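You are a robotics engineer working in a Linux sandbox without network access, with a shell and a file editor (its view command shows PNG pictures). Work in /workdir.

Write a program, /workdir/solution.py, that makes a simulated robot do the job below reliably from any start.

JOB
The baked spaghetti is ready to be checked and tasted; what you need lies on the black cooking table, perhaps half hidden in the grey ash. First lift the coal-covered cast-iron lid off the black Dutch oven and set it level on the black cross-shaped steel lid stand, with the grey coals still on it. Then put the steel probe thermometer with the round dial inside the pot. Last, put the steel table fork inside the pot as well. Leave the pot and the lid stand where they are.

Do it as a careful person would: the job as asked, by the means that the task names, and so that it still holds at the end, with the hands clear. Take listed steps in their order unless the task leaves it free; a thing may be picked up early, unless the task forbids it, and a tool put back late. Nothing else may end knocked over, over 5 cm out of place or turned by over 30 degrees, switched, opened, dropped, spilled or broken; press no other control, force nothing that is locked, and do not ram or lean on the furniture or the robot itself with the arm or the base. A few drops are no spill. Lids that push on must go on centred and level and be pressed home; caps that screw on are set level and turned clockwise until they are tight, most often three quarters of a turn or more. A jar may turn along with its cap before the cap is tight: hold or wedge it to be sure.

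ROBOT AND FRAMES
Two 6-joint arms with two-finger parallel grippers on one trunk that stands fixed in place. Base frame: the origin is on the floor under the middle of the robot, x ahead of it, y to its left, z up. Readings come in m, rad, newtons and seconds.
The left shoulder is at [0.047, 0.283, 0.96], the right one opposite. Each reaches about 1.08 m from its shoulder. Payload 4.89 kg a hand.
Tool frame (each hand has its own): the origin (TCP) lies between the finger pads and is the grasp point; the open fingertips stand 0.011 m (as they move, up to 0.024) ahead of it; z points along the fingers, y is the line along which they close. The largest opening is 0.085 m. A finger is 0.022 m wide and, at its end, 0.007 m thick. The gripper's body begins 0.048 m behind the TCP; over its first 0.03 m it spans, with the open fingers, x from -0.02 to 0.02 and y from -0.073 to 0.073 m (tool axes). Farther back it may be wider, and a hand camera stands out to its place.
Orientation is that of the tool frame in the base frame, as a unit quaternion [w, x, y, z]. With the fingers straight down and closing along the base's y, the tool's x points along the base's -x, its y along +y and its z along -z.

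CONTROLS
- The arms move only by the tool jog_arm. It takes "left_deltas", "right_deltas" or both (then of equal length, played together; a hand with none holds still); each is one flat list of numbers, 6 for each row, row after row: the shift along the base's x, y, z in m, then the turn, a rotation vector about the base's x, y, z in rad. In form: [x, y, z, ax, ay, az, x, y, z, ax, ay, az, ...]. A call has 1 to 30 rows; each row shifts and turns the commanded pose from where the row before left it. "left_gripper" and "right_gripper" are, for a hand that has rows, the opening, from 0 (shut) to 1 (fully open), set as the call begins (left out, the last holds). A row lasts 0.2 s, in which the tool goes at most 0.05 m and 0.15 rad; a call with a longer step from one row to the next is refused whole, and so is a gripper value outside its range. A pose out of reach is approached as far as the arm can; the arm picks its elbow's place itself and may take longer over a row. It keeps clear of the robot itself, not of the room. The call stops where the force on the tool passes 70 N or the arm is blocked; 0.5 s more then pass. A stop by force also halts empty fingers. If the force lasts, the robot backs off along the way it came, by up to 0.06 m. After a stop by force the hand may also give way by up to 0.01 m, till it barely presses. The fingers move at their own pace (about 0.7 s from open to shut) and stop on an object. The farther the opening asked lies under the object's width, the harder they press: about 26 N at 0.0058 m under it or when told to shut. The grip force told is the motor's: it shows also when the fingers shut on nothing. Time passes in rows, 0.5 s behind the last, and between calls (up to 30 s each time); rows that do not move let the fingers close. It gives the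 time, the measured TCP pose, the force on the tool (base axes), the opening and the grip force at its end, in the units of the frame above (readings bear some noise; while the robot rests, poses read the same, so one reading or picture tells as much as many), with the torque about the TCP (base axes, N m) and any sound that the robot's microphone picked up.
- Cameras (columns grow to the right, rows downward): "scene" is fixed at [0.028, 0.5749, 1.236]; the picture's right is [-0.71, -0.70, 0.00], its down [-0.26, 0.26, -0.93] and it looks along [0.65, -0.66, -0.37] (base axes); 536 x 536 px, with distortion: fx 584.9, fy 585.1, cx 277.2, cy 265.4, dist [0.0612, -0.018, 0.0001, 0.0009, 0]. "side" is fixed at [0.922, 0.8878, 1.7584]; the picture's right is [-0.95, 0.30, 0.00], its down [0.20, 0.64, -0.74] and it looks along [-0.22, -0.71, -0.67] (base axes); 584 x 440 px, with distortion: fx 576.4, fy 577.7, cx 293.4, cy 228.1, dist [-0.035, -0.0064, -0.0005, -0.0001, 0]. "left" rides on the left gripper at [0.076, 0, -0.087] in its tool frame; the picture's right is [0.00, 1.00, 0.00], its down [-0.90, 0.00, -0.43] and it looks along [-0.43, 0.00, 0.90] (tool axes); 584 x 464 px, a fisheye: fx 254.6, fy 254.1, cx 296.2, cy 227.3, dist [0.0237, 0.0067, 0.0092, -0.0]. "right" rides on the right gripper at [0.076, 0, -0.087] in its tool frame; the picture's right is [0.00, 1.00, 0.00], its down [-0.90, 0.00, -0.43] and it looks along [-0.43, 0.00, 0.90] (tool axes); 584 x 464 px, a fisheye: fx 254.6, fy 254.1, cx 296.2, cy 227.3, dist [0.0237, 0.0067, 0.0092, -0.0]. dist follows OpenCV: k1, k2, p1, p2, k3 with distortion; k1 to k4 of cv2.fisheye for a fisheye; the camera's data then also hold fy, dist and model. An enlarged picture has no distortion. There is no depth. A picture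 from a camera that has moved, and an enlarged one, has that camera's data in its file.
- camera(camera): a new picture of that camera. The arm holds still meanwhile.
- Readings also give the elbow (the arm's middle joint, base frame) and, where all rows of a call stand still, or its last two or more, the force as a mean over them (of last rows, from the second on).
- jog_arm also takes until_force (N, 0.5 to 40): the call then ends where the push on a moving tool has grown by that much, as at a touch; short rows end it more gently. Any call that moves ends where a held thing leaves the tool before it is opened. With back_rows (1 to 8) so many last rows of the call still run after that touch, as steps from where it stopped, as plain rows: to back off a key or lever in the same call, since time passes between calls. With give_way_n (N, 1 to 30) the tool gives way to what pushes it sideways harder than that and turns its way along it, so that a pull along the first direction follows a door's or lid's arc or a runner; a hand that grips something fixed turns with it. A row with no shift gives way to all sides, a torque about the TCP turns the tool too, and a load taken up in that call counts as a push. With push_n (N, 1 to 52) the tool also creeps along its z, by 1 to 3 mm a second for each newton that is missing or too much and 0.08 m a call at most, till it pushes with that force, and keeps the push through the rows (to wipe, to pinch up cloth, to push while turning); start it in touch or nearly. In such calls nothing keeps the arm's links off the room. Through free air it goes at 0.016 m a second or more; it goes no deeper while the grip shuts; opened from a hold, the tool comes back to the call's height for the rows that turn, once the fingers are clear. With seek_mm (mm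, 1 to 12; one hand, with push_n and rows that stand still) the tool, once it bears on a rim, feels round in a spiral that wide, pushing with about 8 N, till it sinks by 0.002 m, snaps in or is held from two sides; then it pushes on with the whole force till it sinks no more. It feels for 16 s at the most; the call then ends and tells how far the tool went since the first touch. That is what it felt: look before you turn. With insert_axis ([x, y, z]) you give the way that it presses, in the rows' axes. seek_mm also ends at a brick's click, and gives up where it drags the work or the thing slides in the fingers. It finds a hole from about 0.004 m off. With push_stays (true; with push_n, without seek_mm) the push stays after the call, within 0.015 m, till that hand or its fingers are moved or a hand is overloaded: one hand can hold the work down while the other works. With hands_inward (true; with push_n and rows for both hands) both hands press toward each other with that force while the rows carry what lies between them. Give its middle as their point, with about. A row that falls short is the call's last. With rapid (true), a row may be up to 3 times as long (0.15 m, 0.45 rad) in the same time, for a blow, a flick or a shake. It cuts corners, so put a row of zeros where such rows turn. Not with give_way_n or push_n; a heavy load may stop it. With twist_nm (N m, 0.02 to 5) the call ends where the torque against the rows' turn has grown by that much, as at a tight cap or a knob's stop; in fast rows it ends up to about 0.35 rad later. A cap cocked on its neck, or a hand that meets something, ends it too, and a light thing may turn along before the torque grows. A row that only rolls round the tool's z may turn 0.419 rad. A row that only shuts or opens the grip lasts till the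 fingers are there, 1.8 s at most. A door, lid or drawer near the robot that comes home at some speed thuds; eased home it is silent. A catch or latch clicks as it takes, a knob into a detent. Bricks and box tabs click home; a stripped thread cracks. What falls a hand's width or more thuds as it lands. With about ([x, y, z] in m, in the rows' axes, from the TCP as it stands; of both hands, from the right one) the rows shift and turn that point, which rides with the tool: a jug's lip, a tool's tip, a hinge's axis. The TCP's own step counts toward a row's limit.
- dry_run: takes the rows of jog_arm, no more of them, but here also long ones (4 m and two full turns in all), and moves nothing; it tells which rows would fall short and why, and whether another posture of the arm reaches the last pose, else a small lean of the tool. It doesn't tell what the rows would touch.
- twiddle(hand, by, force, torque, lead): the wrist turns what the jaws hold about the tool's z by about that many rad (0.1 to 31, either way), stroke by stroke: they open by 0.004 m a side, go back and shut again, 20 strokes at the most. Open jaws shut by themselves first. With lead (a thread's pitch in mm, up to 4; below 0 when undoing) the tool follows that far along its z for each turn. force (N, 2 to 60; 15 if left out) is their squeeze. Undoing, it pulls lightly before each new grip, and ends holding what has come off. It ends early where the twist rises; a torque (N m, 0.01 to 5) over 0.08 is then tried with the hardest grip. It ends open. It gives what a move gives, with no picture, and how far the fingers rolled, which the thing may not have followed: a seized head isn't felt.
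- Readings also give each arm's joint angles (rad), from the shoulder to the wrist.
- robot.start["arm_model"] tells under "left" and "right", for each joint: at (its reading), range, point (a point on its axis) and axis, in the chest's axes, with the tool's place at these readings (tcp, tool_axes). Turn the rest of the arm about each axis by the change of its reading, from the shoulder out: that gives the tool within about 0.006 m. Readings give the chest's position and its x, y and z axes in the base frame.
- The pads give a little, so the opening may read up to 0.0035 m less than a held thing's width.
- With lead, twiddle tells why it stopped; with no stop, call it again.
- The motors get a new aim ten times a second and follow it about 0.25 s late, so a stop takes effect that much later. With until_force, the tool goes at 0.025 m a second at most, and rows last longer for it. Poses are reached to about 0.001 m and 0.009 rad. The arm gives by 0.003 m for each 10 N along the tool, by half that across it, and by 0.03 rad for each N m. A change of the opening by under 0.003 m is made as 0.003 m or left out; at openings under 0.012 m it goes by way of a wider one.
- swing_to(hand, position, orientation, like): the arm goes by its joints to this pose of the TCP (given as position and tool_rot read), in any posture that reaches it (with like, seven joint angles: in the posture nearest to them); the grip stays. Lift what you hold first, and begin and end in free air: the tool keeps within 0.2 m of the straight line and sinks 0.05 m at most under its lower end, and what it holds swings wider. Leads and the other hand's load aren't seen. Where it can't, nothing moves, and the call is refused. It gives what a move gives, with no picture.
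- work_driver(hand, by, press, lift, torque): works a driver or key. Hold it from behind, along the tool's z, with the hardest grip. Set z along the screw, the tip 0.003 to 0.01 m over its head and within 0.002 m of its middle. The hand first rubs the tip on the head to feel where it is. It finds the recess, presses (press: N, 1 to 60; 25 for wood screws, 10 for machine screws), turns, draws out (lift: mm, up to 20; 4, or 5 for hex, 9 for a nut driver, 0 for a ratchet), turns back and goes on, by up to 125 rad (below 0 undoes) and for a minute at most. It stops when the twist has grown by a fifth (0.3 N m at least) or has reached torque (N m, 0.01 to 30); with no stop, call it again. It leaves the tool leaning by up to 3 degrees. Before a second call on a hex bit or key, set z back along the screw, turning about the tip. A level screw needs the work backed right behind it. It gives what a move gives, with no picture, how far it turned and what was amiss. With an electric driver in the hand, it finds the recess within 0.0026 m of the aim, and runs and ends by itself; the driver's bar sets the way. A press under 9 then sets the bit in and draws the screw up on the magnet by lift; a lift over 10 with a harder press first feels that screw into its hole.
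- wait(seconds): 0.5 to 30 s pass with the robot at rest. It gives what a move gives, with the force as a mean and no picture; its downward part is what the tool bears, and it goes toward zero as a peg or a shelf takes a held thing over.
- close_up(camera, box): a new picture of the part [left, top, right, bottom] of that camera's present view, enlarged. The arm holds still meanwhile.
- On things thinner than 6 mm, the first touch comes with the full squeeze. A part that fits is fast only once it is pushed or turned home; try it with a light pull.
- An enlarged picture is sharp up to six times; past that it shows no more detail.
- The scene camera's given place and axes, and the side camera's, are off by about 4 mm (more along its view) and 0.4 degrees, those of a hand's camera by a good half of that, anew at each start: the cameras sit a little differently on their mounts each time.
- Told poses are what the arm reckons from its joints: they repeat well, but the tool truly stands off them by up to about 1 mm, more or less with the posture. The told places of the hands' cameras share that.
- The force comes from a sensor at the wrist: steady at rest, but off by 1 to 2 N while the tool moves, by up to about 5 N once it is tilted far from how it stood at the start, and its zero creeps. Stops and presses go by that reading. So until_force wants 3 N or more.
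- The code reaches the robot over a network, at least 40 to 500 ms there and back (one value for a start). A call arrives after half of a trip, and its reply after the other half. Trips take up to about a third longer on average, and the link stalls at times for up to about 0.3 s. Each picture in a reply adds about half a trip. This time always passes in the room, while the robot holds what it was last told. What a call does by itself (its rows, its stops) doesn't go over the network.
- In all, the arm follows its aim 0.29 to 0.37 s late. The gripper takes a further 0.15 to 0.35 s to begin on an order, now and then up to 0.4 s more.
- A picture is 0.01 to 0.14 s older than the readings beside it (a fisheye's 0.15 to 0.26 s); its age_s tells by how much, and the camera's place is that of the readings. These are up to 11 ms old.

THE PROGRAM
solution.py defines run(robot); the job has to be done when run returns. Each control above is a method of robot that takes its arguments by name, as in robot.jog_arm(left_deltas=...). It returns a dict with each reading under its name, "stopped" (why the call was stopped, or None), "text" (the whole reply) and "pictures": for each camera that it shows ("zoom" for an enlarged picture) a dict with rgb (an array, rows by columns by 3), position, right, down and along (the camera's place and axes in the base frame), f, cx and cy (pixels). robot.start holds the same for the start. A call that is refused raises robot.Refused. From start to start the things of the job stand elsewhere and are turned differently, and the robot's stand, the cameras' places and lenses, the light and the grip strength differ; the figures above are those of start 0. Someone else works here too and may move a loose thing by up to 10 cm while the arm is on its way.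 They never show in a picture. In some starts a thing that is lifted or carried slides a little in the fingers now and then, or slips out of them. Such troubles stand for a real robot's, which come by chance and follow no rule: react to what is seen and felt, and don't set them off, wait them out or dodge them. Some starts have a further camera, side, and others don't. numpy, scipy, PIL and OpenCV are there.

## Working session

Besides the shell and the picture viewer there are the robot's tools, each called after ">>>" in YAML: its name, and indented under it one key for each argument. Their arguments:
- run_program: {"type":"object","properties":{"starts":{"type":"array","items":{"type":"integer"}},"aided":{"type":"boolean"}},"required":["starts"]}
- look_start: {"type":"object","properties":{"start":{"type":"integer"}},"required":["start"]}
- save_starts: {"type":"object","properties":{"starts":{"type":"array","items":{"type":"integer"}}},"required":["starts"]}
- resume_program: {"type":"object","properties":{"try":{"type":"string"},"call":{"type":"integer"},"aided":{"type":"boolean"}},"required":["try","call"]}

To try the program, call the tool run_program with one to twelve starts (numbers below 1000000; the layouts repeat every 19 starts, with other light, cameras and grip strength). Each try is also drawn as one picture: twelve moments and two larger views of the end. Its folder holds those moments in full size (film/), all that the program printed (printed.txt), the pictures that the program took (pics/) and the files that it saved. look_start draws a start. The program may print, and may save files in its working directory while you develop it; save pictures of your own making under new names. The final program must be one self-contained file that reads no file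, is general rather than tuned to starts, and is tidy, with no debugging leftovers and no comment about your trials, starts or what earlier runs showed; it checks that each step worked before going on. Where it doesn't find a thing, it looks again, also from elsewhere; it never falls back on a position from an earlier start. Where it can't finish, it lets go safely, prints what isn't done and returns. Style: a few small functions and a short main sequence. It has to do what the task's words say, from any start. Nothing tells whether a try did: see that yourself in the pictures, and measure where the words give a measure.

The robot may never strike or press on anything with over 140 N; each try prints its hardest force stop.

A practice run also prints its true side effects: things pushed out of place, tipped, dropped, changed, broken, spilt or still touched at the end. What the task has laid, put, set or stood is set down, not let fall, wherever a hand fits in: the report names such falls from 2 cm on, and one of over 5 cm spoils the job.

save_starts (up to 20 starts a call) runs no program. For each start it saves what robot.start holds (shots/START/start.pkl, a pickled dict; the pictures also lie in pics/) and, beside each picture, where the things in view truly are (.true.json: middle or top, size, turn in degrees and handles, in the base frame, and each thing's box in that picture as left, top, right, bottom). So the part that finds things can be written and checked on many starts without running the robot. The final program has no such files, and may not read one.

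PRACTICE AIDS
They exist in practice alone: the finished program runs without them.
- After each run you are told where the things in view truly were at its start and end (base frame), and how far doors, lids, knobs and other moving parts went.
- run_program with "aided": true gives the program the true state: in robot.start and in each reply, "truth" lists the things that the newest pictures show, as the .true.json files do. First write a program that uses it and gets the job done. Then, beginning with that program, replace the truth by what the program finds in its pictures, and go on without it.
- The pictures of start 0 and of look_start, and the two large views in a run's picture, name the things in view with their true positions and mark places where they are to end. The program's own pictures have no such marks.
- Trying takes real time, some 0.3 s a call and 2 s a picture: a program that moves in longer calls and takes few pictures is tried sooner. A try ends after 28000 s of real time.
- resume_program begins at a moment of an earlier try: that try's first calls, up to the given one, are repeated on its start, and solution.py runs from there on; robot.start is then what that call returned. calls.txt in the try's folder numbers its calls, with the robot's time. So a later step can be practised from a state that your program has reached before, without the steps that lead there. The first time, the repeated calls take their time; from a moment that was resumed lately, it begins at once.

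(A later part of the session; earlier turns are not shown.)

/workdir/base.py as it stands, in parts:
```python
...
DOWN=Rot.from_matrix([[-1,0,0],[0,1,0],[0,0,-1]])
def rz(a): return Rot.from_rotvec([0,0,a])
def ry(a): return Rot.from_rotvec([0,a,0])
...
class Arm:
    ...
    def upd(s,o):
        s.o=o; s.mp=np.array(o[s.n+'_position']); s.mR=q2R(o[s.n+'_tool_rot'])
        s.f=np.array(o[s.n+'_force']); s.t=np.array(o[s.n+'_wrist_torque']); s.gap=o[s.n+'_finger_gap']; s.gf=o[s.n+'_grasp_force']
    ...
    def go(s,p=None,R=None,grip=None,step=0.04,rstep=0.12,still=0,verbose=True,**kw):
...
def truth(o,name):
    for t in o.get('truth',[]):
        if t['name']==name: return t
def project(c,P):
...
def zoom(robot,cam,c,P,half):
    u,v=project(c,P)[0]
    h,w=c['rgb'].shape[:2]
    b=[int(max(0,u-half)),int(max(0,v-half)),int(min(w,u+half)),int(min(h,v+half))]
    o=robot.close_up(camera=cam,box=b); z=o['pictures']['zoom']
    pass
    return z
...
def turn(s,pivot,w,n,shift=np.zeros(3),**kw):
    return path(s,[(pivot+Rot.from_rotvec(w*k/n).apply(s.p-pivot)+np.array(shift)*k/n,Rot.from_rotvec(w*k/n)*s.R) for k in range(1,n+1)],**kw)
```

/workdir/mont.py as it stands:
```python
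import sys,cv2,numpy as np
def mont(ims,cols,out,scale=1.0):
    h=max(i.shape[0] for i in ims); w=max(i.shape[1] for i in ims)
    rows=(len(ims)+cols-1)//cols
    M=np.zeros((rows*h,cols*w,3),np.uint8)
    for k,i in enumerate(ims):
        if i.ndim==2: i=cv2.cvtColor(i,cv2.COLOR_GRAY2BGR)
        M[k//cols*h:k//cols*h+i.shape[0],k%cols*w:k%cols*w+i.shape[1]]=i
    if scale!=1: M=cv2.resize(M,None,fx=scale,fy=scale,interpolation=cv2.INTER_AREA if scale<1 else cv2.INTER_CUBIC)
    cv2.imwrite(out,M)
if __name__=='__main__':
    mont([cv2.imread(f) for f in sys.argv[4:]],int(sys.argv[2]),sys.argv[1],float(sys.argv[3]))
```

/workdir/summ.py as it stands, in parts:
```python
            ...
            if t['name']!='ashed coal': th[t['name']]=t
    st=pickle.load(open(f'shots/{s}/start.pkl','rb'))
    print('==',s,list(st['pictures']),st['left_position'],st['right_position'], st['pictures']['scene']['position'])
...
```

View /workdir/v/a.png

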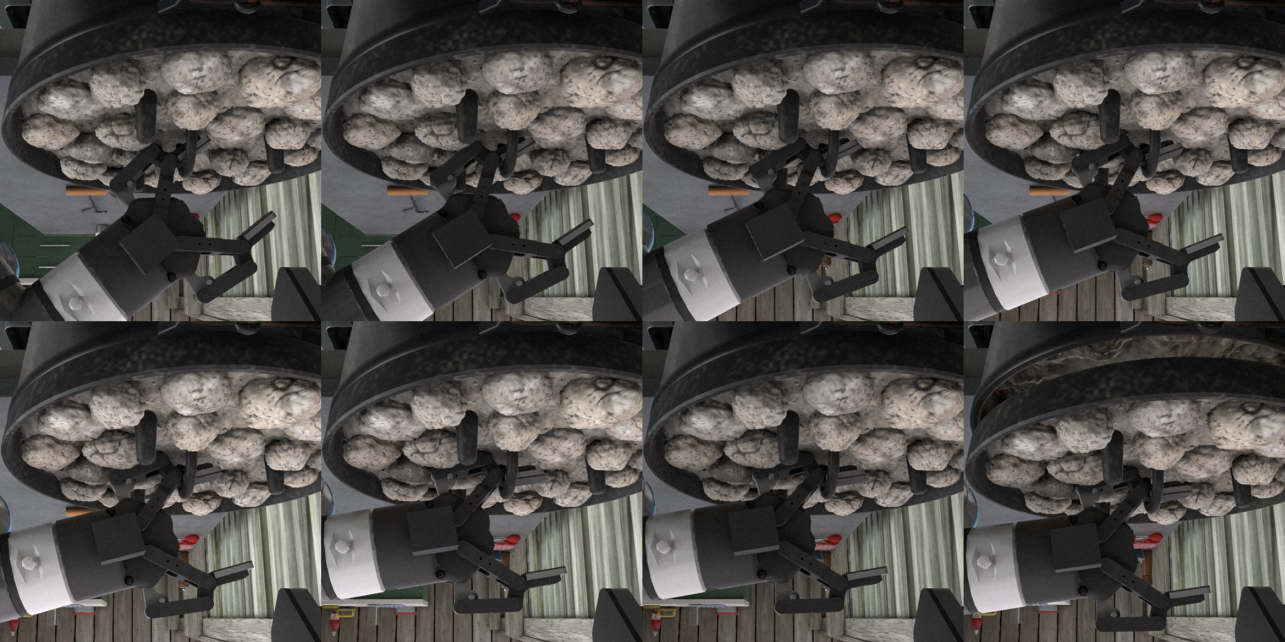

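```bash
cd /workdir; cat > ortho.py <<'E'
import pickle,sys,numpy as np,cv2
from base import project
def ortho(c,x0,x1,y0,y1,z,res):
    X,Y=np.meshgrid(np.arange(x1,x0,-res),np.arange(y1,y0,-res),indexing='ij')
    uv=project(c,np.stack([X.ravel(),Y.ravel(),np.full(X.size,z)],1)).astype(np.float32).reshape(*X.shape,2)
    return cv2.remap(np.ascontiguousarray(c['rgb']),uv[...,0],uv[...,1],cv2.INTER_LINEAR)
def load(s):
    st=pickle.load(open(f'shots/{s}/start.pkl','rb'))
    for c in st['pictures'].values():
        for k in('position','right','down','along'): c[k]=np.array(c[k])
    return st
def ray(c,u,v):
    x,y=(u-c['cx'])/c['f'],(v-c['cy'])/c.get('fy',c['f'])
    K=np.eye(3)
    if c.get('model')=='fisheye': x,y=cv2.fisheye.undistortPoints(np.array([[[x,y]]]),K,np.array(c['dist'],float))[0,0]
    elif c.get('model')=='radial': x,y=cv2.undistortPoints(np.array([[[x,y]]]),K,np.array(c['dist'],float))[0,0]
    d=x*c['right']+y*c['down']+c['along']; return d/np.linalg.norm(d)
if __name__=='__main__':
    st=load(0); ims=[]
    for n in('left','right'):
        im=ortho(st['pictures'][n],0.4,1.2,-0.9,0.6,0.70,0.002)[...,::-1].copy()
        for y in np.arange(-0.8,0.6,0.1): cv2.putText(im,'%.1f'%y,(int((0.6-y)/0.002)-10,12),0,0.35,(0,255,255)); cv2.line(im,(int((0.6-y)/0.002),14),(int((0.6-y)/0.002),22),(0,255,255))
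        for x in np.arange(0.5,1.2,0.1): cv2.putText(im,'-%.1f'%x,(0,int((1.2-x)/0.002)+4),0,0.35,(0,255,255))
        ims.append(im)
    cv2.imwrite('v/a.png',np.vstack(ims))
E
python3 ortho.py; python3 mont.py v/b.png 2 1 shots/0/pics/000_scene.png shots/4/pics/000_scene.png shots/0/pics/000_side.png shots/6/pics/000_scene.png
```

```text
(no output)
```

View /workdir/v/a.png

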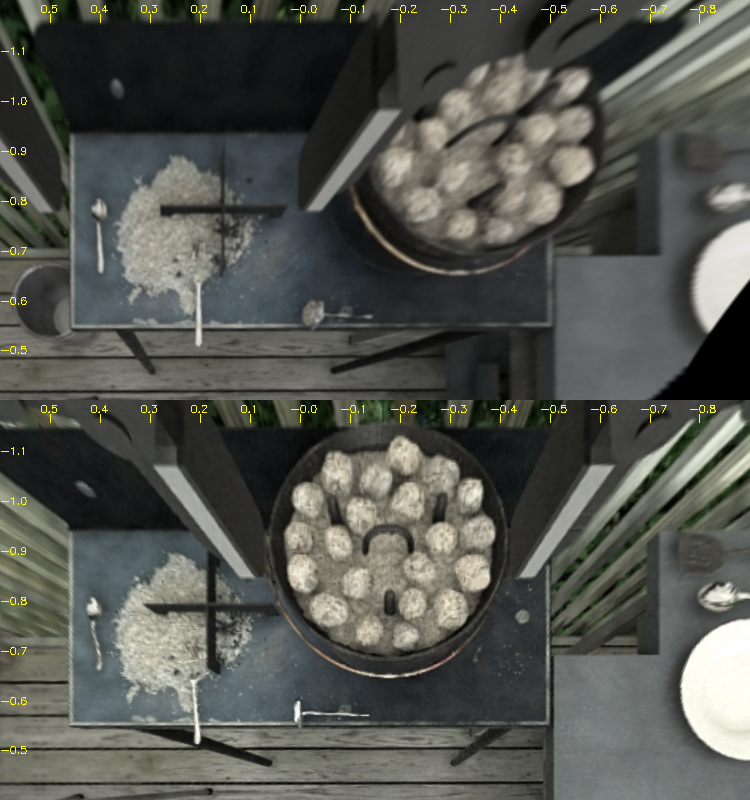

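View /workdir/v/b.png

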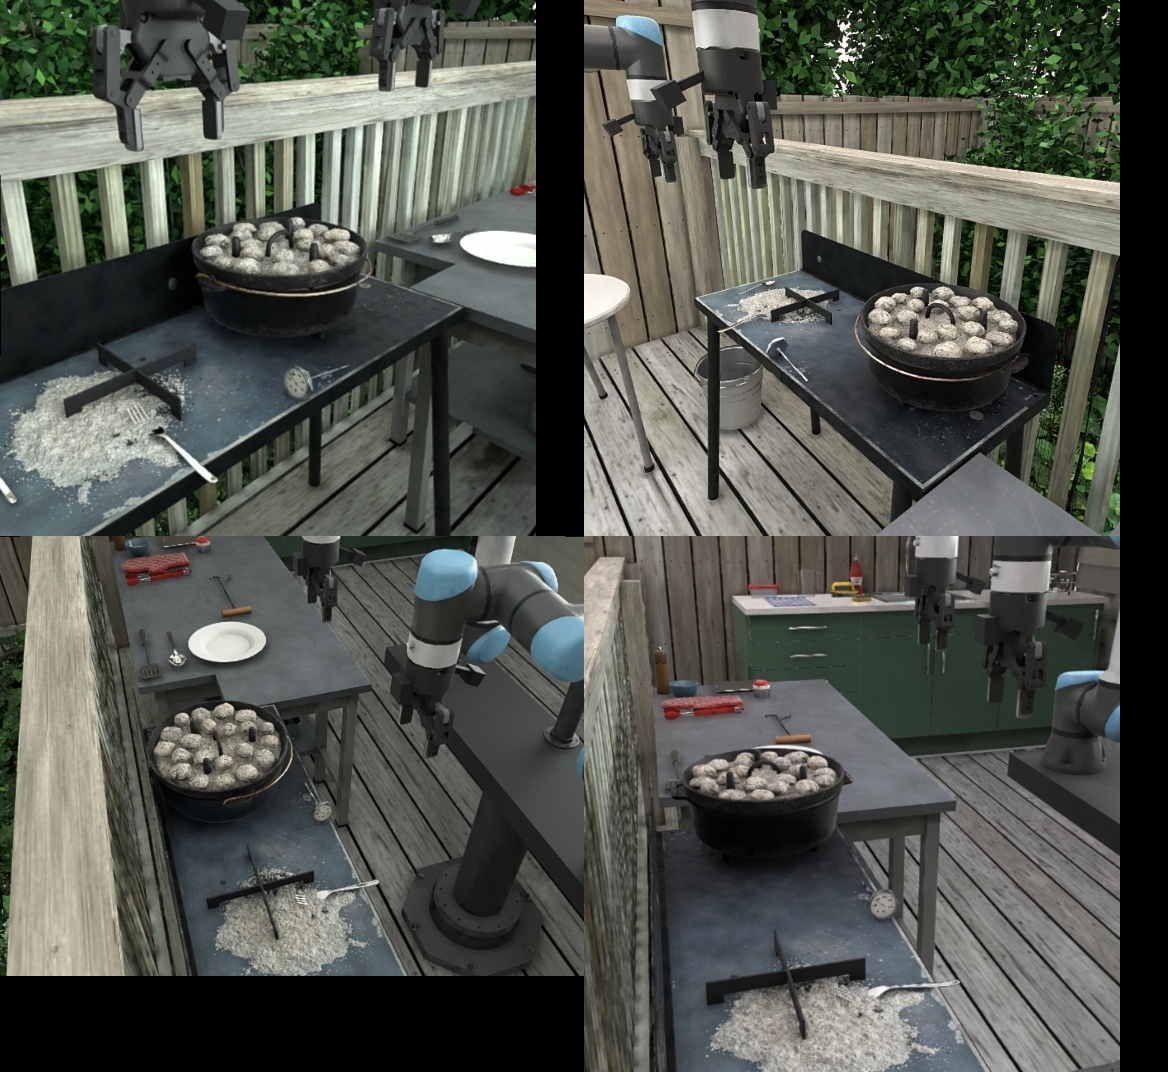

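```bash
cd /workdir; cat > kin.py <<'E'
import numpy as np, json, glob, pickle
from scipy.spatial.transform import Rotation as Rot
UP=np.array([0,0,1.])
def unit(h): return np.stack([np.cos(h),np.sin(h),0*h],-1)
def dot(a,b): return (a*b).sum(-1)
class Chain:
    def __init__(s,start,side):
        m=start['arm_model'][side]; P=np.array(m['point']); A=np.array(m['axis'])
        s.mir=np.array([1,A[0,2],1.]); s.base=(P[0]+start['chest position'])*s.mir
        ln=lambda d,ax: np.linalg.norm(np.cross(d,ax))
        s.upper=ln(P[3]-P[1],A[1]); s.fore=ln(P[4]-P[3],A[1]); s.off=abs((P[5]-P[0])@A[1])
        s.neck=ln(P[6]-P[5],A[6]); s.hand=abs((np.array(m['tcp'])-P[5])@A[6]); s.range=np.array(m['range'])
    def solve(s,p,M,flip):
        p,x,z=p*s.mir,M[...,0]*s.mir,M[...,2]*s.mir
        W=p-s.hand*z; d=W-s.base
        q1=np.arctan2(d[:,1],d[:,0])-np.arcsin(np.minimum(1,s.off/np.hypot(d[:,0],d[:,1])))
        u,v=unit(q1),unit(q1+np.pi/2)
        q6=flip*np.arccos(np.clip(dot(z,v),-1,1))
        th=np.arctan2(flip*dot(z,u),flip*z[:,2])-np.pi/2
        a=np.sin(th)[:,None]*u+np.cos(th)[:,None]*UP
        O=W-s.neck*a; r,h=dot(O-s.base,u),O[:,2]-s.base[2]
        q4=np.arccos(np.clip((r*r+h*h-s.upper**2-s.fore**2)/(2*s.upper*s.fore),-1,1))
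        q2=np.arctan2(r,h)-np.arctan2(s.fore*np.sin(q4),s.upper+s.fore*np.cos(q4))
        mid=s.range[4].mean()
        q5=(q2+q4+np.pi/2-th-mid+np.pi)%(2*np.pi)-np.pi+mid
        q7=np.arctan2(dot(np.cross(-a,x),z),dot(-a,x))
        q=np.stack([q1,q2,0*q1,q4,q5,q6,q7],1)
        spare=s.upper+s.fore-np.hypot(r,h)
        lim=np.minimum(q-s.range[:,0],s.range[:,1]-q)[:,[0,1,4,5,6]].min()
        if len(q)>1 and np.abs(np.diff(q,axis=0)).max()>2: lim=-1
        F=O-(s.off-0.007)*v; E=s.base+0.007*v+s.upper*(np.sin(q2)[:,None]*u+np.cos(q2)[:,None]*UP)
        t=np.linspace(0,1,7)[:,None,None]
        segs=[(E,F),(F-0.02*v,O),(O-0.02*a,W),(W-0.02*z,W+0.14*z)]
        balls=np.concatenate([A+t*(B-A) for A,B in segs])*s.mir
        cam=(p+0.076*x-0.087*z)*s.mir
        selfc=np.linalg.norm(balls[:14]-cam,axis=-1).min()-0.04-0.03
        return q,spare.min(),lim,balls,selfc
def things(s):
    th={}
    for f in glob.glob(f'shots/{s}/pics/*.true.json'):
        for t in json.load(open(f))['things']: th[t['name']]=t
    return th
def hook(bar,H,phi,S,cam):
    bar=np.atleast_2d(bar); H,phi,S=[np.broadcast_to(k,len(bar)) for k in(H,phi,S)]
    f=unit(H); sn,cs=np.sin(phi)[:,None],np.cos(phi)[:,None]
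    z=sn*f-cs*UP; up=cs*f+sn*UP; y=cam*up
    return bar+0.034*up+(S[:,None]-0.011)*z, np.stack([np.cross(y,z),y,z],-1)
def clear(balls,cyls,floor,wall):
    c=min(balls[...,2].min()-floor,wall-balls[...,0].max())
    for (x,y,top),r in cyls:
        a=np.hypot(balls[...,0]-x,balls[...,1]-y)-r; b=balls[...,2]-top
        c=min(c,np.where((a>0)&(b>0),np.hypot(a,b),np.maximum(a,b)).min())
    return c-0.04
if __name__=='__main__':
    import sys
    PC=np.radians(float(sys.argv[1])); PS=np.radians(float(sys.argv[2])); P0=np.radians(54)
    for s in range(19):
        st=pickle.load(open(f'shots/{s}/start.pkl','rb')); T=things(s)
        ch={k:Chain(st,k) for k in('left','right')}
        if s==0:
            for k in ch:
                q=st[k+'_tool_rot']; print(ch[k].solve(np.array([st[k+'_position']]),Rot.from_quat(q[1:]+q[:1]).as_matrix()[None],1)[0].round(3),st[k+'_joint angles'],ch[k].__dict__)
        bar=np.array(T['dutch oven lid']['handles'][0]); yaw=np.radians(T['dutch oven lid']['yaw'])
        goal=np.array(T['lid stand top']['top'])+[-0.01,0.005,0.054]
        dial=np.array(T['probe thermometer']['handles'][0]); fk=np.array(T['fork']['centre'])
        cyl=[((*bar[:2],0.85),0.185),((*dial[:2],0.755),0.03),((*(dial[:2]+[0,-0.06]),0.73),0.06),((*fk[:2],0.722),0.1)]
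        res=[]
        for k in ch:
          for side in(-1,1):
            H1=yaw+side*np.pi/2
            for cam in(1,-1):
              for flip in(1,-1):
                for H2 in np.radians(np.arange(-100,101,5)):
                    dH=(H2-H1+np.pi)%(2*np.pi)-np.pi
                    hi=bar[2]+0.055
                    keys=np.array([[*bar+[0,0,0.03],H1,P0,-0.04],[*bar,H1,P0,0.036],[*bar,H1,PC,0.036],[*bar[:2],hi,H1,PC,0.036],[*goal[:2],hi,H1+dH,PC,0.036],[*goal,H1+dH,PS,0.036],[*goal,H1+dH,P0,0.036],[*goal,H1+dH,P0,-0.02]])
                    t=np.arange(0,7.01,0.125); K=np.stack([np.interp(t,np.arange(8),c) for c in keys.T],1)
                    p,M=hook(K[:,:3],K[:,3],K[:,4],K[:,5],cam)
                    q,spare,lim,balls,sc=ch[k].solve(p,M,flip)
                    c1=clear(balls[:,:25],cyl[1:],0.70,bar[0]+0.2); c0=clear(balls[:,:25],cyl[:1],0.70,bar[0]+0.2)
                    c=clear(balls[:,25:],cyl,0.70,max(bar[0],goal[0])+0.2)
                    score=min(spare*2,lim*0.2,c,c0+0.02,c1,sc,0.04)-0.002*abs(dH)
                    res.append((score,k,'leg' if side<0 else 'free',cam,flip,round(np.degrees(H1)),round(np.degrees(H2)),round(spare,3),round(lim,2),round(c0,3),round(c,3),round(sc,3)))
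        res.sort(reverse=True); seen=set()
        for r in res:
            if (r[1],r[2],r[4]) in seen: continue
            if r[0]>-0.01 or not seen: print(s,'%.3f'%r[0],*r[1:])
            seen.add((r[1],r[2],r[4]))
E
time python3 kin.py 76 76
```

```text
[[ 0.097 -0.073  0.     1.624  1.55   1.571  0.097]] [0.098, -0.073, 0.0, 1.623, 1.55, 1.571, 0.098] {'mir': array([ 1., -1.,  1.]), 'base': array([ 0.0601, -0.42  ,  0.9599]), 'upper': np.float64(0.4250251475444974), 'fore': np.float64(0.39201485904730426), 'off': np.float64(0.13398715), 'neck': np.float64(0.10002638135325852), 'hand': np.float64(0.2420552), 'range': array([[-2.96706,  2.96706],
       [-1.65806,  1.95477],
       [ 0.     ,  0.     ],
       [ 0.03491,  2.86234],
       [-1.15192,  4.76475],
       [-2.96706,  2.96706],
       [-3.05433,  3.05433]])}
[[0.21  0.043 0.    1.447 1.489 1.571 0.21 ]] [0.209, 0.042, 0.0, 1.447, 1.489, 1.571, 0.209] {'mir': array([1., 1., 1.]), 'base': array([ 0.0601, -0.42  ,  0.9599]), 'upper': np.float64(0.42499192094495436), 'fore': np.float64(0.39198787149739733), 'off': np.float64(0.13401481999999998), 'neck': np.float64(0.10004465442469633), 'hand': np.float64(0.24206375000000002), 'range': array([[-2.96706,  2.96706],
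       [-1.65806,  1.95477],
       [ 0.     ,  0.     ],
       [ 0.03491,  2.86234],
       [-1.15192,  4.76475],
       [-2.96706,  2.96706],
       [-3.05433,  3.05433]])}
0 0.024 right leg 1 1 1 -30 0.014 0.2 0.007 0.025 0.115
0 0.019 right leg 1 -1 1 40 0.01 0.6 0.049 0.055 0.125
0 0.007 left leg 1 1 1 25 0.061 0.63 -0.013 0.012 0.032
1 0.031 left free -1 1 -87 -85 0.134 0.82 0.011 0.089 0.087
1 0.002 right leg 1 1 -267 -10 0.003 0.25 0.049 0.006 0.087
2 -0.016 right leg 1 1 90 15 -0.006 0.16 0.049 -0.014 0.087
3 0.040 right leg 1 -1 4 5 0.044 0.71 0.051 0.081 0.116
3 0.026 right leg 1 1 4 -35 0.082 0.14 0.007 0.041 0.114
4 -0.000 right leg 1 1 3 0 0.001 0.21 0.007 -0.0 0.127
5 0.032 left leg -1 1 -88 -90 0.03 0.55 0.012 0.091 0.087
5 -0.003 right free 1 1 92 0 0.0 0.19 0.049 0.001 0.087
6 -0.003 right leg 1 1 -270 0 0.001 0.2 0.049 -0.0 0.091
7 0.004 right free 1 1 -2 -15 0.004 0.26 0.007 0.004 0.126
8 -0.000 right free 1 1 80 -35 0.009 0.31 0.049 0.004 0.088
9 -0.000 right free 1 1 1 -10 0.006 0.27 0.007 0.0 0.125
10 0.010 left free 1 1 0 25 0.005 0.4 -0.002 0.015 0.055
11 0.020 right free 1 1 87 -30 0.014 0.2 0.049 0.024 0.088
12 -0.000 right leg 1 1 -1 0 0.001 0.2 0.007 -0.0 0.127
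13 0.026 right free 1 -1 2 40 0.014 0.63 0.049 0.084 0.13
13 0.026 right free 1 1 2 -30 0.016 0.14 0.007 0.039 0.114
13 0.010 left free 1 1 2 25 0.025 0.48 -0.009 0.013 0.014
14 0.024 right leg 1 1 0 -30 0.014 0.2 0.007 0.025 0.115
14 0.019 right leg 1 -1 0 40 0.01 0.6 0.049 0.083 0.128
14 0.007 left leg 1 1 0 25 0.014 0.46 -0.012 0.012 0.031
15 0.028 left free 1 1 -77 -75 0.016 0.28 0.008 0.052 0.136
15 0.022 right leg 1 1 -257 -35 0.082 0.14 0.049 0.03 0.088
15 0.001 right free 1 1 -77 -40 0.081 0.01 0.049 0.068 0.112
15 -0.006 right free 1 -1 -77 -10 0.004 -0.02 0.049 0.081 -0.001
16 0.012 right leg 1 1 85 -30 0.01 0.26 0.049 0.016 0.087
17 0.033 left free -1 1 265 -95 0.032 0.56 0.013 0.094 0.087
17 0.020 right leg 1 1 85 -25 0.018 0.21 0.049 0.023 0.087
18 0.017 left free -1 1 269 -90 0.008 0.43 0.011 0.091 0.087
18 0.001 right leg 1 1 89 -10 0.011 0.32 0.049 0.004 0.087
real	0m5.905s
user	0m6.008s
sys	0m0.072s
```

```bash
cd /workdir; cat > plan2.py <<'E'
from kin import *
import sys
PC,PS,PU=[np.radians(float(a)) for a in sys.argv[1:4]]; P0=np.radians(55); off=[float(a) for a in sys.argv[4:6]]
for s in [2,4,6,7,8,9,10,12,16]:
    st=pickle.load(open(f'shots/{s}/start.pkl','rb')); T=things(s)
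    ch={k:Chain(st,k) for k in('left','right')}
    bar=np.array(T['dutch oven lid']['handles'][0]); yaw=np.radians(T['dutch oven lid']['yaw'])
    dial=np.array(T['probe thermometer']['handles'][0]); fk=np.array(T['fork']['centre'])
    cyl=[((*bar[:2],0.85),0.185),((*dial[:2],0.755),0.025)]+[((*(dial[:2]+[0,-d]),0.73-0.2*d),0.005) for d in(0.03,0.06,0.09,0.12)]+[((*(fk[:2]+[d,0]),0.722),0.015) for d in(-0.09,-0.05,0,0.05)]
    res=[]
    for k in ch:
      goal=np.array(T['lid stand top']['top'])+[off[0],off[1]*(1 if k=='right' else -1),0.054]
      for side in(-1,1):
        H1=yaw+side*np.pi/2
        for cam in(1,-1):
          for flip in(1,-1):
            for H2 in np.radians(np.arange(-100,101,5)):
                dH=(H2-H1+np.pi)%(2*np.pi)-np.pi
                hi=bar[2]+0.055
                keys=np.array([[*bar+[0,0,0.03],H1,P0,-0.04],[*bar,H1,P0,0.036],[*bar,H1,PC,0.036],[*bar[:2],hi,H1,PC,0.036],[*goal[:2],hi,H1+dH,PC,0.036],[*goal,H1+dH,PS,0.036],[*goal,H1+dH,PU,0.034],[*goal,H1+dH,P0,-0.01]])
                t=np.arange(0,7.01,0.125); K=np.stack([np.interp(t,np.arange(8),c) for c in keys.T],1)
                p,M=hook(K[:,:3],K[:,3],K[:,4],K[:,5],cam)
                q,spare,lim,balls,sc=ch[k].solve(p,M,flip)
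                c1=clear(balls[:,:25],cyl[1:],0.70,bar[0]+0.2); c0=clear(balls[:,:25],cyl[:1],0.70,bar[0]+0.2)
                c=clear(balls[:,25:],cyl,0.70,max(bar[0],goal[0])+0.2)
                score=min(spare*2,lim*0.2,c,c0+0.02,c1,sc,0.04)-0.002*abs(dH)
                if score>-0.03:
                    sp=[round(ch[k].solve(p[i:i+1],M[i:i+1],flip)[1]*1000) for i in range(0,57,8)]
                    cs=[round(1000*clear(balls[:,25:],[c_],0.,9)) for c_ in cyl[:2]]+[round(1000*clear(balls[:,25:],[],0.7,9))]
                    res.append((score,k,'leg' if side<0 else 'free',cam,flip,round(np.degrees(H1)),round(np.degrees(H2)),sp,round(lim,2),round(c0,3),cs))
    res.sort(reverse=True); seen=set()
    for r in res:
        if (r[1],r[2],r[4]) in seen: continue
        if r[0]>-0.01 or not seen: print(s,'%.3f'%r[0],*r[1:])
        seen.add((r[1],r[2],r[4]))
E
python3 plan2.py 76 76 60 -0.015 0; echo; python3 plan2.py 76 70 62 -0.015 -0.0;echo; python3 plan2.py 76 72 62 -0.02 -0.01
```

```text
2 -0.017 right leg 1 1 90 15 [122, 146, 122, 114, 20, 1, 13, 46] 0.2 0.049 [24, -14, 21]
4 -0.002 right leg 1 1 3 0 [273, 214, 220, 225, 27, 8, 26, 56] 0.29 0.007 [44, -2, 22]
6 -0.005 right leg 1 1 -270 0 [108, 141, 103, 94, 27, 8, 26, 56] 0.29 0.049 [26, -2, 22]
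7 0.012 right free 1 1 -2 -5 [407, 349, 353, 360, 52, 32, 55, 83] 0.43 0.007 [40, 12, 23]
7 0.008 right free 1 -1 -2 35 [247, 212, 301, 286, 45, 63, 5, 18] 0.56 0.049 [104, 85, 103]
8 0.008 right free 1 1 80 -40 [72, 96, 70, 62, 25, 7, 39, 56] 0.3 0.049 [26, 12, 34]
9 0.002 right free 1 1 1 -10 [232, 173, 179, 184, 32, 12, 33, 62] 0.33 0.007 [44, 10, 22]
10 0.011 left free 1 1 0 5 [55, 8, 5, 9, 187, 162, 174, 210] 0.4 -0.002 [48, 94, 20]
12 -0.002 right leg 1 1 -1 0 [370, 312, 316, 322, 27, 8, 26, 56] 0.29 0.007 [38, -2, 22]
16 0.019 right leg 1 1 85 -35 [147, 179, 144, 134, 27, 12, 40, 51] 0.19 0.049 [26, 67, 48]

2 0.007 right leg 1 1 90 15 [122, 146, 122, 114, 20, 7, 13, 46] 0.32 0.049 [24, 9, 45]
4 0.016 right leg 1 1 3 0 [273, 214, 220, 225, 27, 17, 25, 56] 0.39 0.007 [44, 16, 48]
6 0.013 right leg 1 1 -270 0 [108, 141, 103, 94, 27, 17, 25, 56] 0.38 0.049 [26, 16, 47]
7 0.027 right free 1 1 -2 -10 [407, 349, 353, 360, 41, 34, 46, 73] 0.47 0.007 [40, 34, 52]
7 0.025 right free 1 -1 -2 35 [247, 212, 301, 286, 45, 42, 13, 18] 0.62 0.049 [104, 107, 109]
8 0.022 right free 1 1 80 -45 [72, 96, 70, 62, 17, 17, 29, 44] 0.23 0.049 [26, 43, 77]
9 0.026 right free 1 1 1 -15 [232, 173, 179, 184, 21, 13, 24, 52] 0.37 0.007 [45, 33, 50]
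10 0.011 left free 1 1 0 0 [55, 8, 5, 9, 192, 173, 178, 215] 0.4 -0.002 [48, 114, 44]
12 0.016 right leg 1 1 -1 0 [370, 312, 316, 322, 27, 17, 25, 56] 0.38 0.007 [38, 16, 47]
16 0.025 right leg 1 1 85 -10 [147, 179, 144, 134, 76, 68, 79, 108] 0.57 0.049 [28, 30, 51]

2 -0.001 right leg 1 1 90 10 [122, 146, 122, 114, 23, 8, 17, 49] 0.32 0.049 [24, 2, 37]
4 0.010 right leg 1 1 3 -5 [273, 214, 220, 225, 27, 15, 28, 57] 0.36 0.007 [45, 10, 40]
6 0.007 right leg 1 1 -270 -5 [108, 141, 103, 94, 27, 15, 28, 57] 0.36 0.049 [28, 10, 40]
7 0.039 right free 1 -1 -2 30 [247, 212, 301, 286, 53, 58, 22, 26] 0.67 0.049 [104, 99, 107]
7 0.026 right free 1 1 -2 -15 [407, 349, 353, 360, 40, 31, 48, 73] 0.45 0.007 [41, 32, 45]
8 0.023 right free 1 1 80 -50 [72, 96, 70, 62, 20, 16, 30, 41] 0.17 0.049 [27, 43, 79]
9 0.020 right free 1 1 1 -15 [232, 173, 179, 184, 31, 19, 34, 62] 0.39 0.007 [45, 20, 41]
10 0.011 left free 1 1 0 0 [55, 8, 5, 9, 199, 178, 185, 222] 0.4 -0.002 [49, 122, 36]
12 0.010 right leg 1 1 -1 -5 [370, 312, 316, 322, 27, 15, 28, 57] 0.36 0.007 [39, 10, 40]
16 0.023 right leg 1 1 85 -35 [147, 179, 144, 134, 37, 33, 49, 62] 0.2 0.049 [27, 78, 72]
```

```bash
cd /workdir; cat > e10.py <<'E'
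def run(robot):
    s=robot.start
    R=Arm(robot,'right'); L=Arm(robot,'left')
    th=np.array(truth(s,'probe thermometer')['centre']); fk=np.array(truth(s,'fork')['centre']); st=np.array(truth(s,'lid stand top')['top'])
    R.go([0.45,-0.45,1.2],verbose=False)
    def view(P,H,tilt,dist,rad):
        Rg=rz(H)*ry(-tilt)*DOWN
        cam=P-Rg.apply([0,0,dist])
        L.go(cam-Rg.apply([0.076,0,-0.087]),Rg,still=2,verbose=False)
        c=robot.camera(camera='left')['pictures']['left']; zoom(robot,'left',c,P,rad/dist*255)
    view(st,0,0.3,0.35,0.16)
    view(fk+[0,0.21,0],0,0,0.3,0.12)
    view(fk,0,0,0.3,0.12)
    view(fk,-1.5,0.8,0.3,0.12)
    view(th,-1.5,0.8,0.3,0.08)
    view(th,0,0,0.3,0.08)
    view(th,0,0.9,0.3,0.08)
    view(fk,0,0.7,0.3,0.12)
E
cat base.py e10.py > solution.py
```

```text
(no output)
```

>>> run_program:
  starts: [0]
  aided: true

```text
start 0: the program ran to its end; ended at 36 s after 25 calls; force stops 0; side effects: none; picture: runs/012_start0/film.png
truly, at the start (base frame, m): dutch oven lid middle [0.78, -0.179, 0.863], turned 91.0 degrees; lid stand top top [0.77, 0.16, 0.737], turned -135.0 degrees; probe thermometer middle [0.57, -0.071, 0.714], turned -90.0 degrees; dutch oven middle [0.782, -0.18, 0.777], turned 91.0 degrees; fork middle [0.61, 0.205, 0.71], turned 0.0 degrees; ashed coal middle [0.65, -0.204, 0.857], turned -106.0 degrees; ashed coal middle [0.657, -0.152, 0.857], turned 153.0 degrees; ashed coal middle [0.696, -0.214, 0.861], turned -76.0 degrees; ashed coal middle [0.688, -0.094, 0.86], turned -92.0 degrees; ashed coal middle [0.689, -0.269, 0.857], turned 163.0 degrees; wire bail middle [0.687, -0.18, 0.835], turned to -0.0 degrees (shut 0.0, open 90.0); ashed coal middle [0.726, -0.136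, 0.861], turned -54.0 degrees; ashed coal middle [0.746, -0.225, 0.858], turned 38.0 degrees; ashed coal middle [0.738, -0.3, 0.86], turned -164.0 degrees; ashed coal middle [0.739, -0.058, 0.862], turned -12.0 degrees; ashed coal middle [0.782, -0.108, 0.861], turned -165.0 degrees
truly, at the end (base frame, m): dutch oven lid middle [0.78, -0.179, 0.863], turned 91.0 degrees; lid stand top top [0.77, 0.16, 0.737], turned -135.0 degrees; probe thermometer middle [0.57, -0.071, 0.714], turned -90.0 degrees; dutch oven middle [0.782, -0.18, 0.777], turned 91.0 degrees; fork middle [0.61, 0.205, 0.71], turned 0.0 degrees; thermometer needle middle [0.576, -0.006, 0.731], turned to -0.6 degrees (shut -83.0, open 186.0); lid stand middle [0.77, 0.16, 0.719], turned -90.0 degrees; ashed coal middle [0.739, -0.058, 0.862], turned -12.0 degrees; ashed coal middle [0.688, -0.094, 0.86], turned -92.0 degrees; teaspoon middle [0.73, 0.4, 0.707], turned 0.0 degrees; ashed coal middle [0.794, -0.052, 0.856], turned -150.0 degrees; ashed coal middle [0.657, -0.152, 0.857], turned 153.0 degrees; ashed coal middle [0.726, -0.136, 0.861], turned -54.0 degrees; ashed coal middle [0.782, -0.108, 0.861], turned -165.0 degrees; ashed coal middle [0.847, -0.065, 0.858], turned 66.0 degrees; wire bail middle [0.687, -0.18, 0.835], turned to -0.0 degrees (shut 0.0, open 90.0)
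truly, parts that move: wire bail turns from 0 (shut) to 90 (open) degrees: -0 at the start, -0 to -0 on the way, -0 at the end; thermometer needle turns from -83 (shut) to 186 (open) degrees: -0.6 at the start, -0.6 to -0.6 on the way, -0.6 at the end
```

```bash
cd /workdir; python3 mont.py v/a.png 4 0.8 runs/012_start0/pics/*zoom.png
```

```text
(no output)
```

View /workdir/v/a.png

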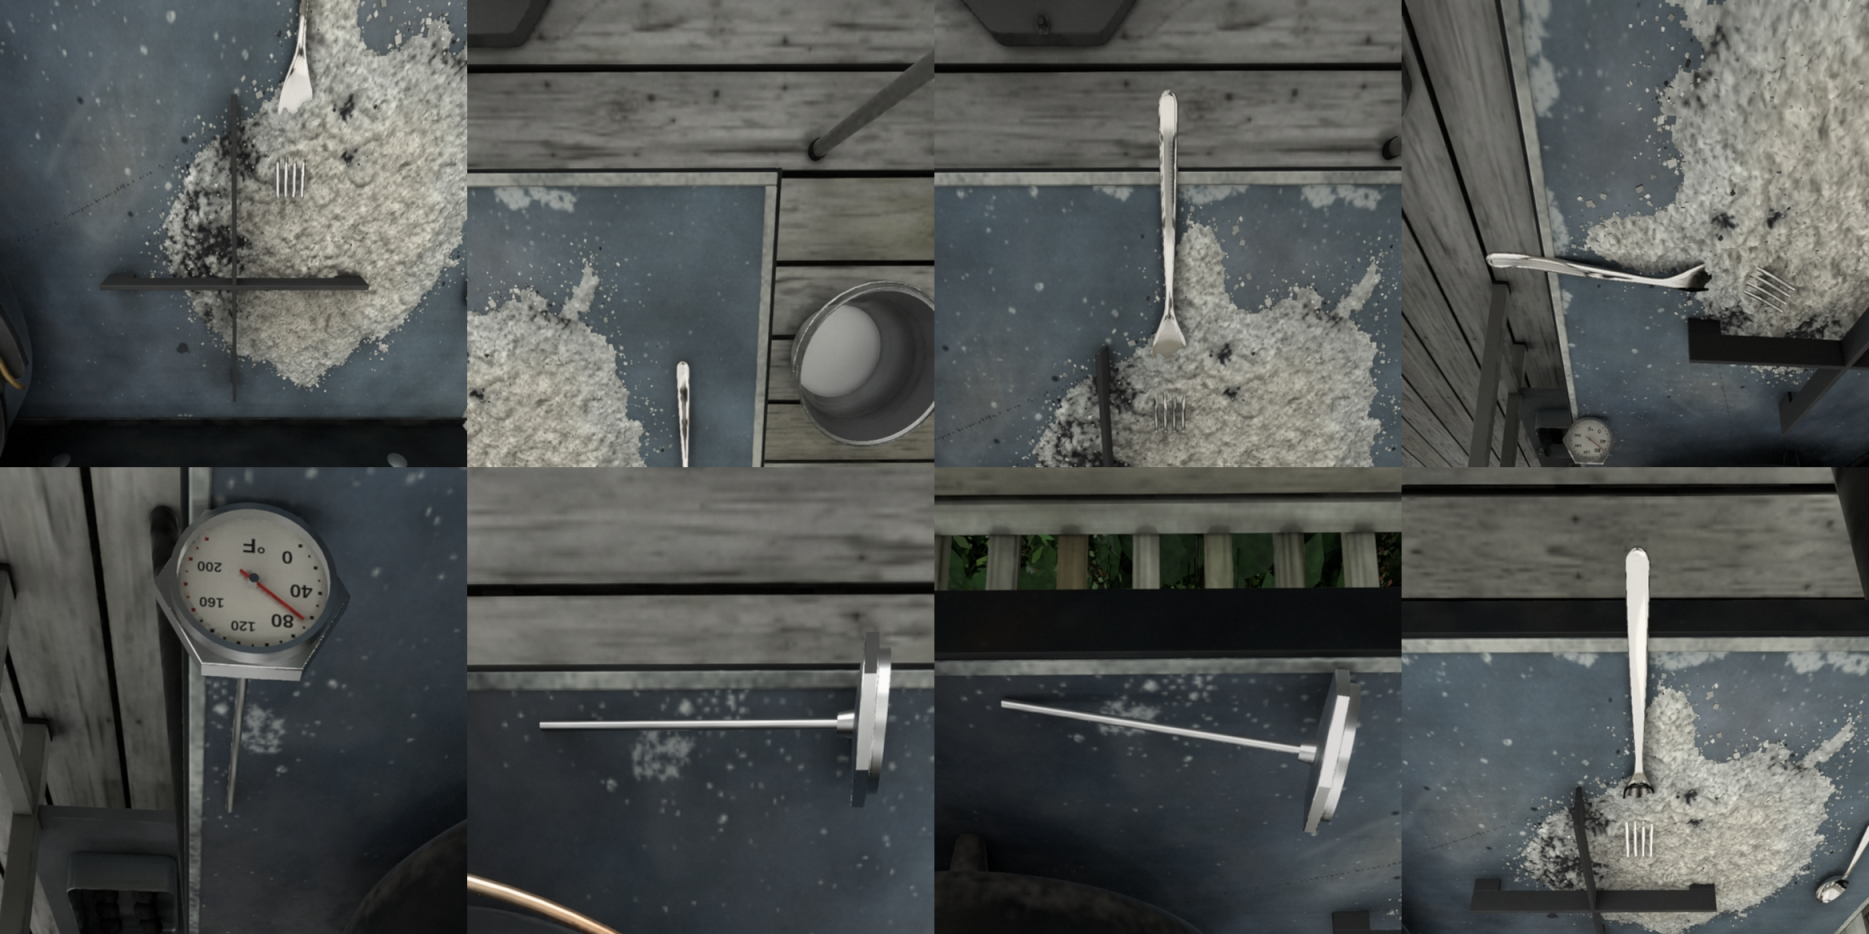

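```bash
cd /workdir; cat > e11.py <<'E'
def tl(robot):
    o=robot.camera(camera='scene'); t=truth(o,'dutch oven lid'); print('LID',t['centre'],t['yaw'],t['tilt'],end=' '); return np.array(t['handles'][0])
def run(robot):
    s=robot.start
    R=Arm(robot,'right')
    lid=truth(s,'dutch oven lid')
    h=np.array(lid['handles'][0]); h[2]=0.8865; yaw=np.radians(lid['yaw'])
    H=(yaw+np.pi)%np.pi-np.pi/2
    th=np.radians(57)
    Rg=rz(H)*ry(-th)*rz(np.pi/2)*DOWN
    z=Rg.apply([0,0,1]); y=Rg.apply([0,1,0]); y=y*np.sign(y[2]); fw=rz(H).apply([1,0,0]); ax=rz(H).apply([0,-1,0])
    S=0.028
    def rel(hh=h): print('bar',(R.mR.inv().apply(hh-R.mp)*1000).round(1))
    g=h+0.032*y+(S-0.011)*z
    R.go(g-0.07*z+[0,0,0.03],Rg,grip=1,verbose=False)
    R.go(g-(S+0.01)*z,step=0.02,still=3,verbose=False)
    R.go(g,step=0.004,until_force=6,still=2)
    R.go(g+0.015*y,step=0.0008,until_force=4); rel()
    R.go(R.p-0.001*y,still=2)
    R.go(R.p+0.022*z,step=0.0008,until_force=5); rel()
    R.go(R.p-0.002*z,still=2)
    piv=R.p-0.036*y-0.028*z
    turn(R,piv,ax*np.radians(10),5,still=2)
    turn(R,piv,ax*np.radians(10),5,still=2)
    R.go(R.p+[0,0,0.035],step=0.003,still=3); hh=tl(robot); rel(hh)
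    for k in range(9):
        turn(R,piv+[0,0,0.035],-ax*np.radians(8 if k==0 else 2.5),6,still=6,verbose=False); print('%.1f'%np.degrees(np.arccos(-R.mR.apply([0,0,1])[2])),R.f,end=' '); hh=tl(robot); rel(hh)
        if R.f[2]>-20: break
E
cat base.py e11.py > solution.py
```

```text
(no output)
```

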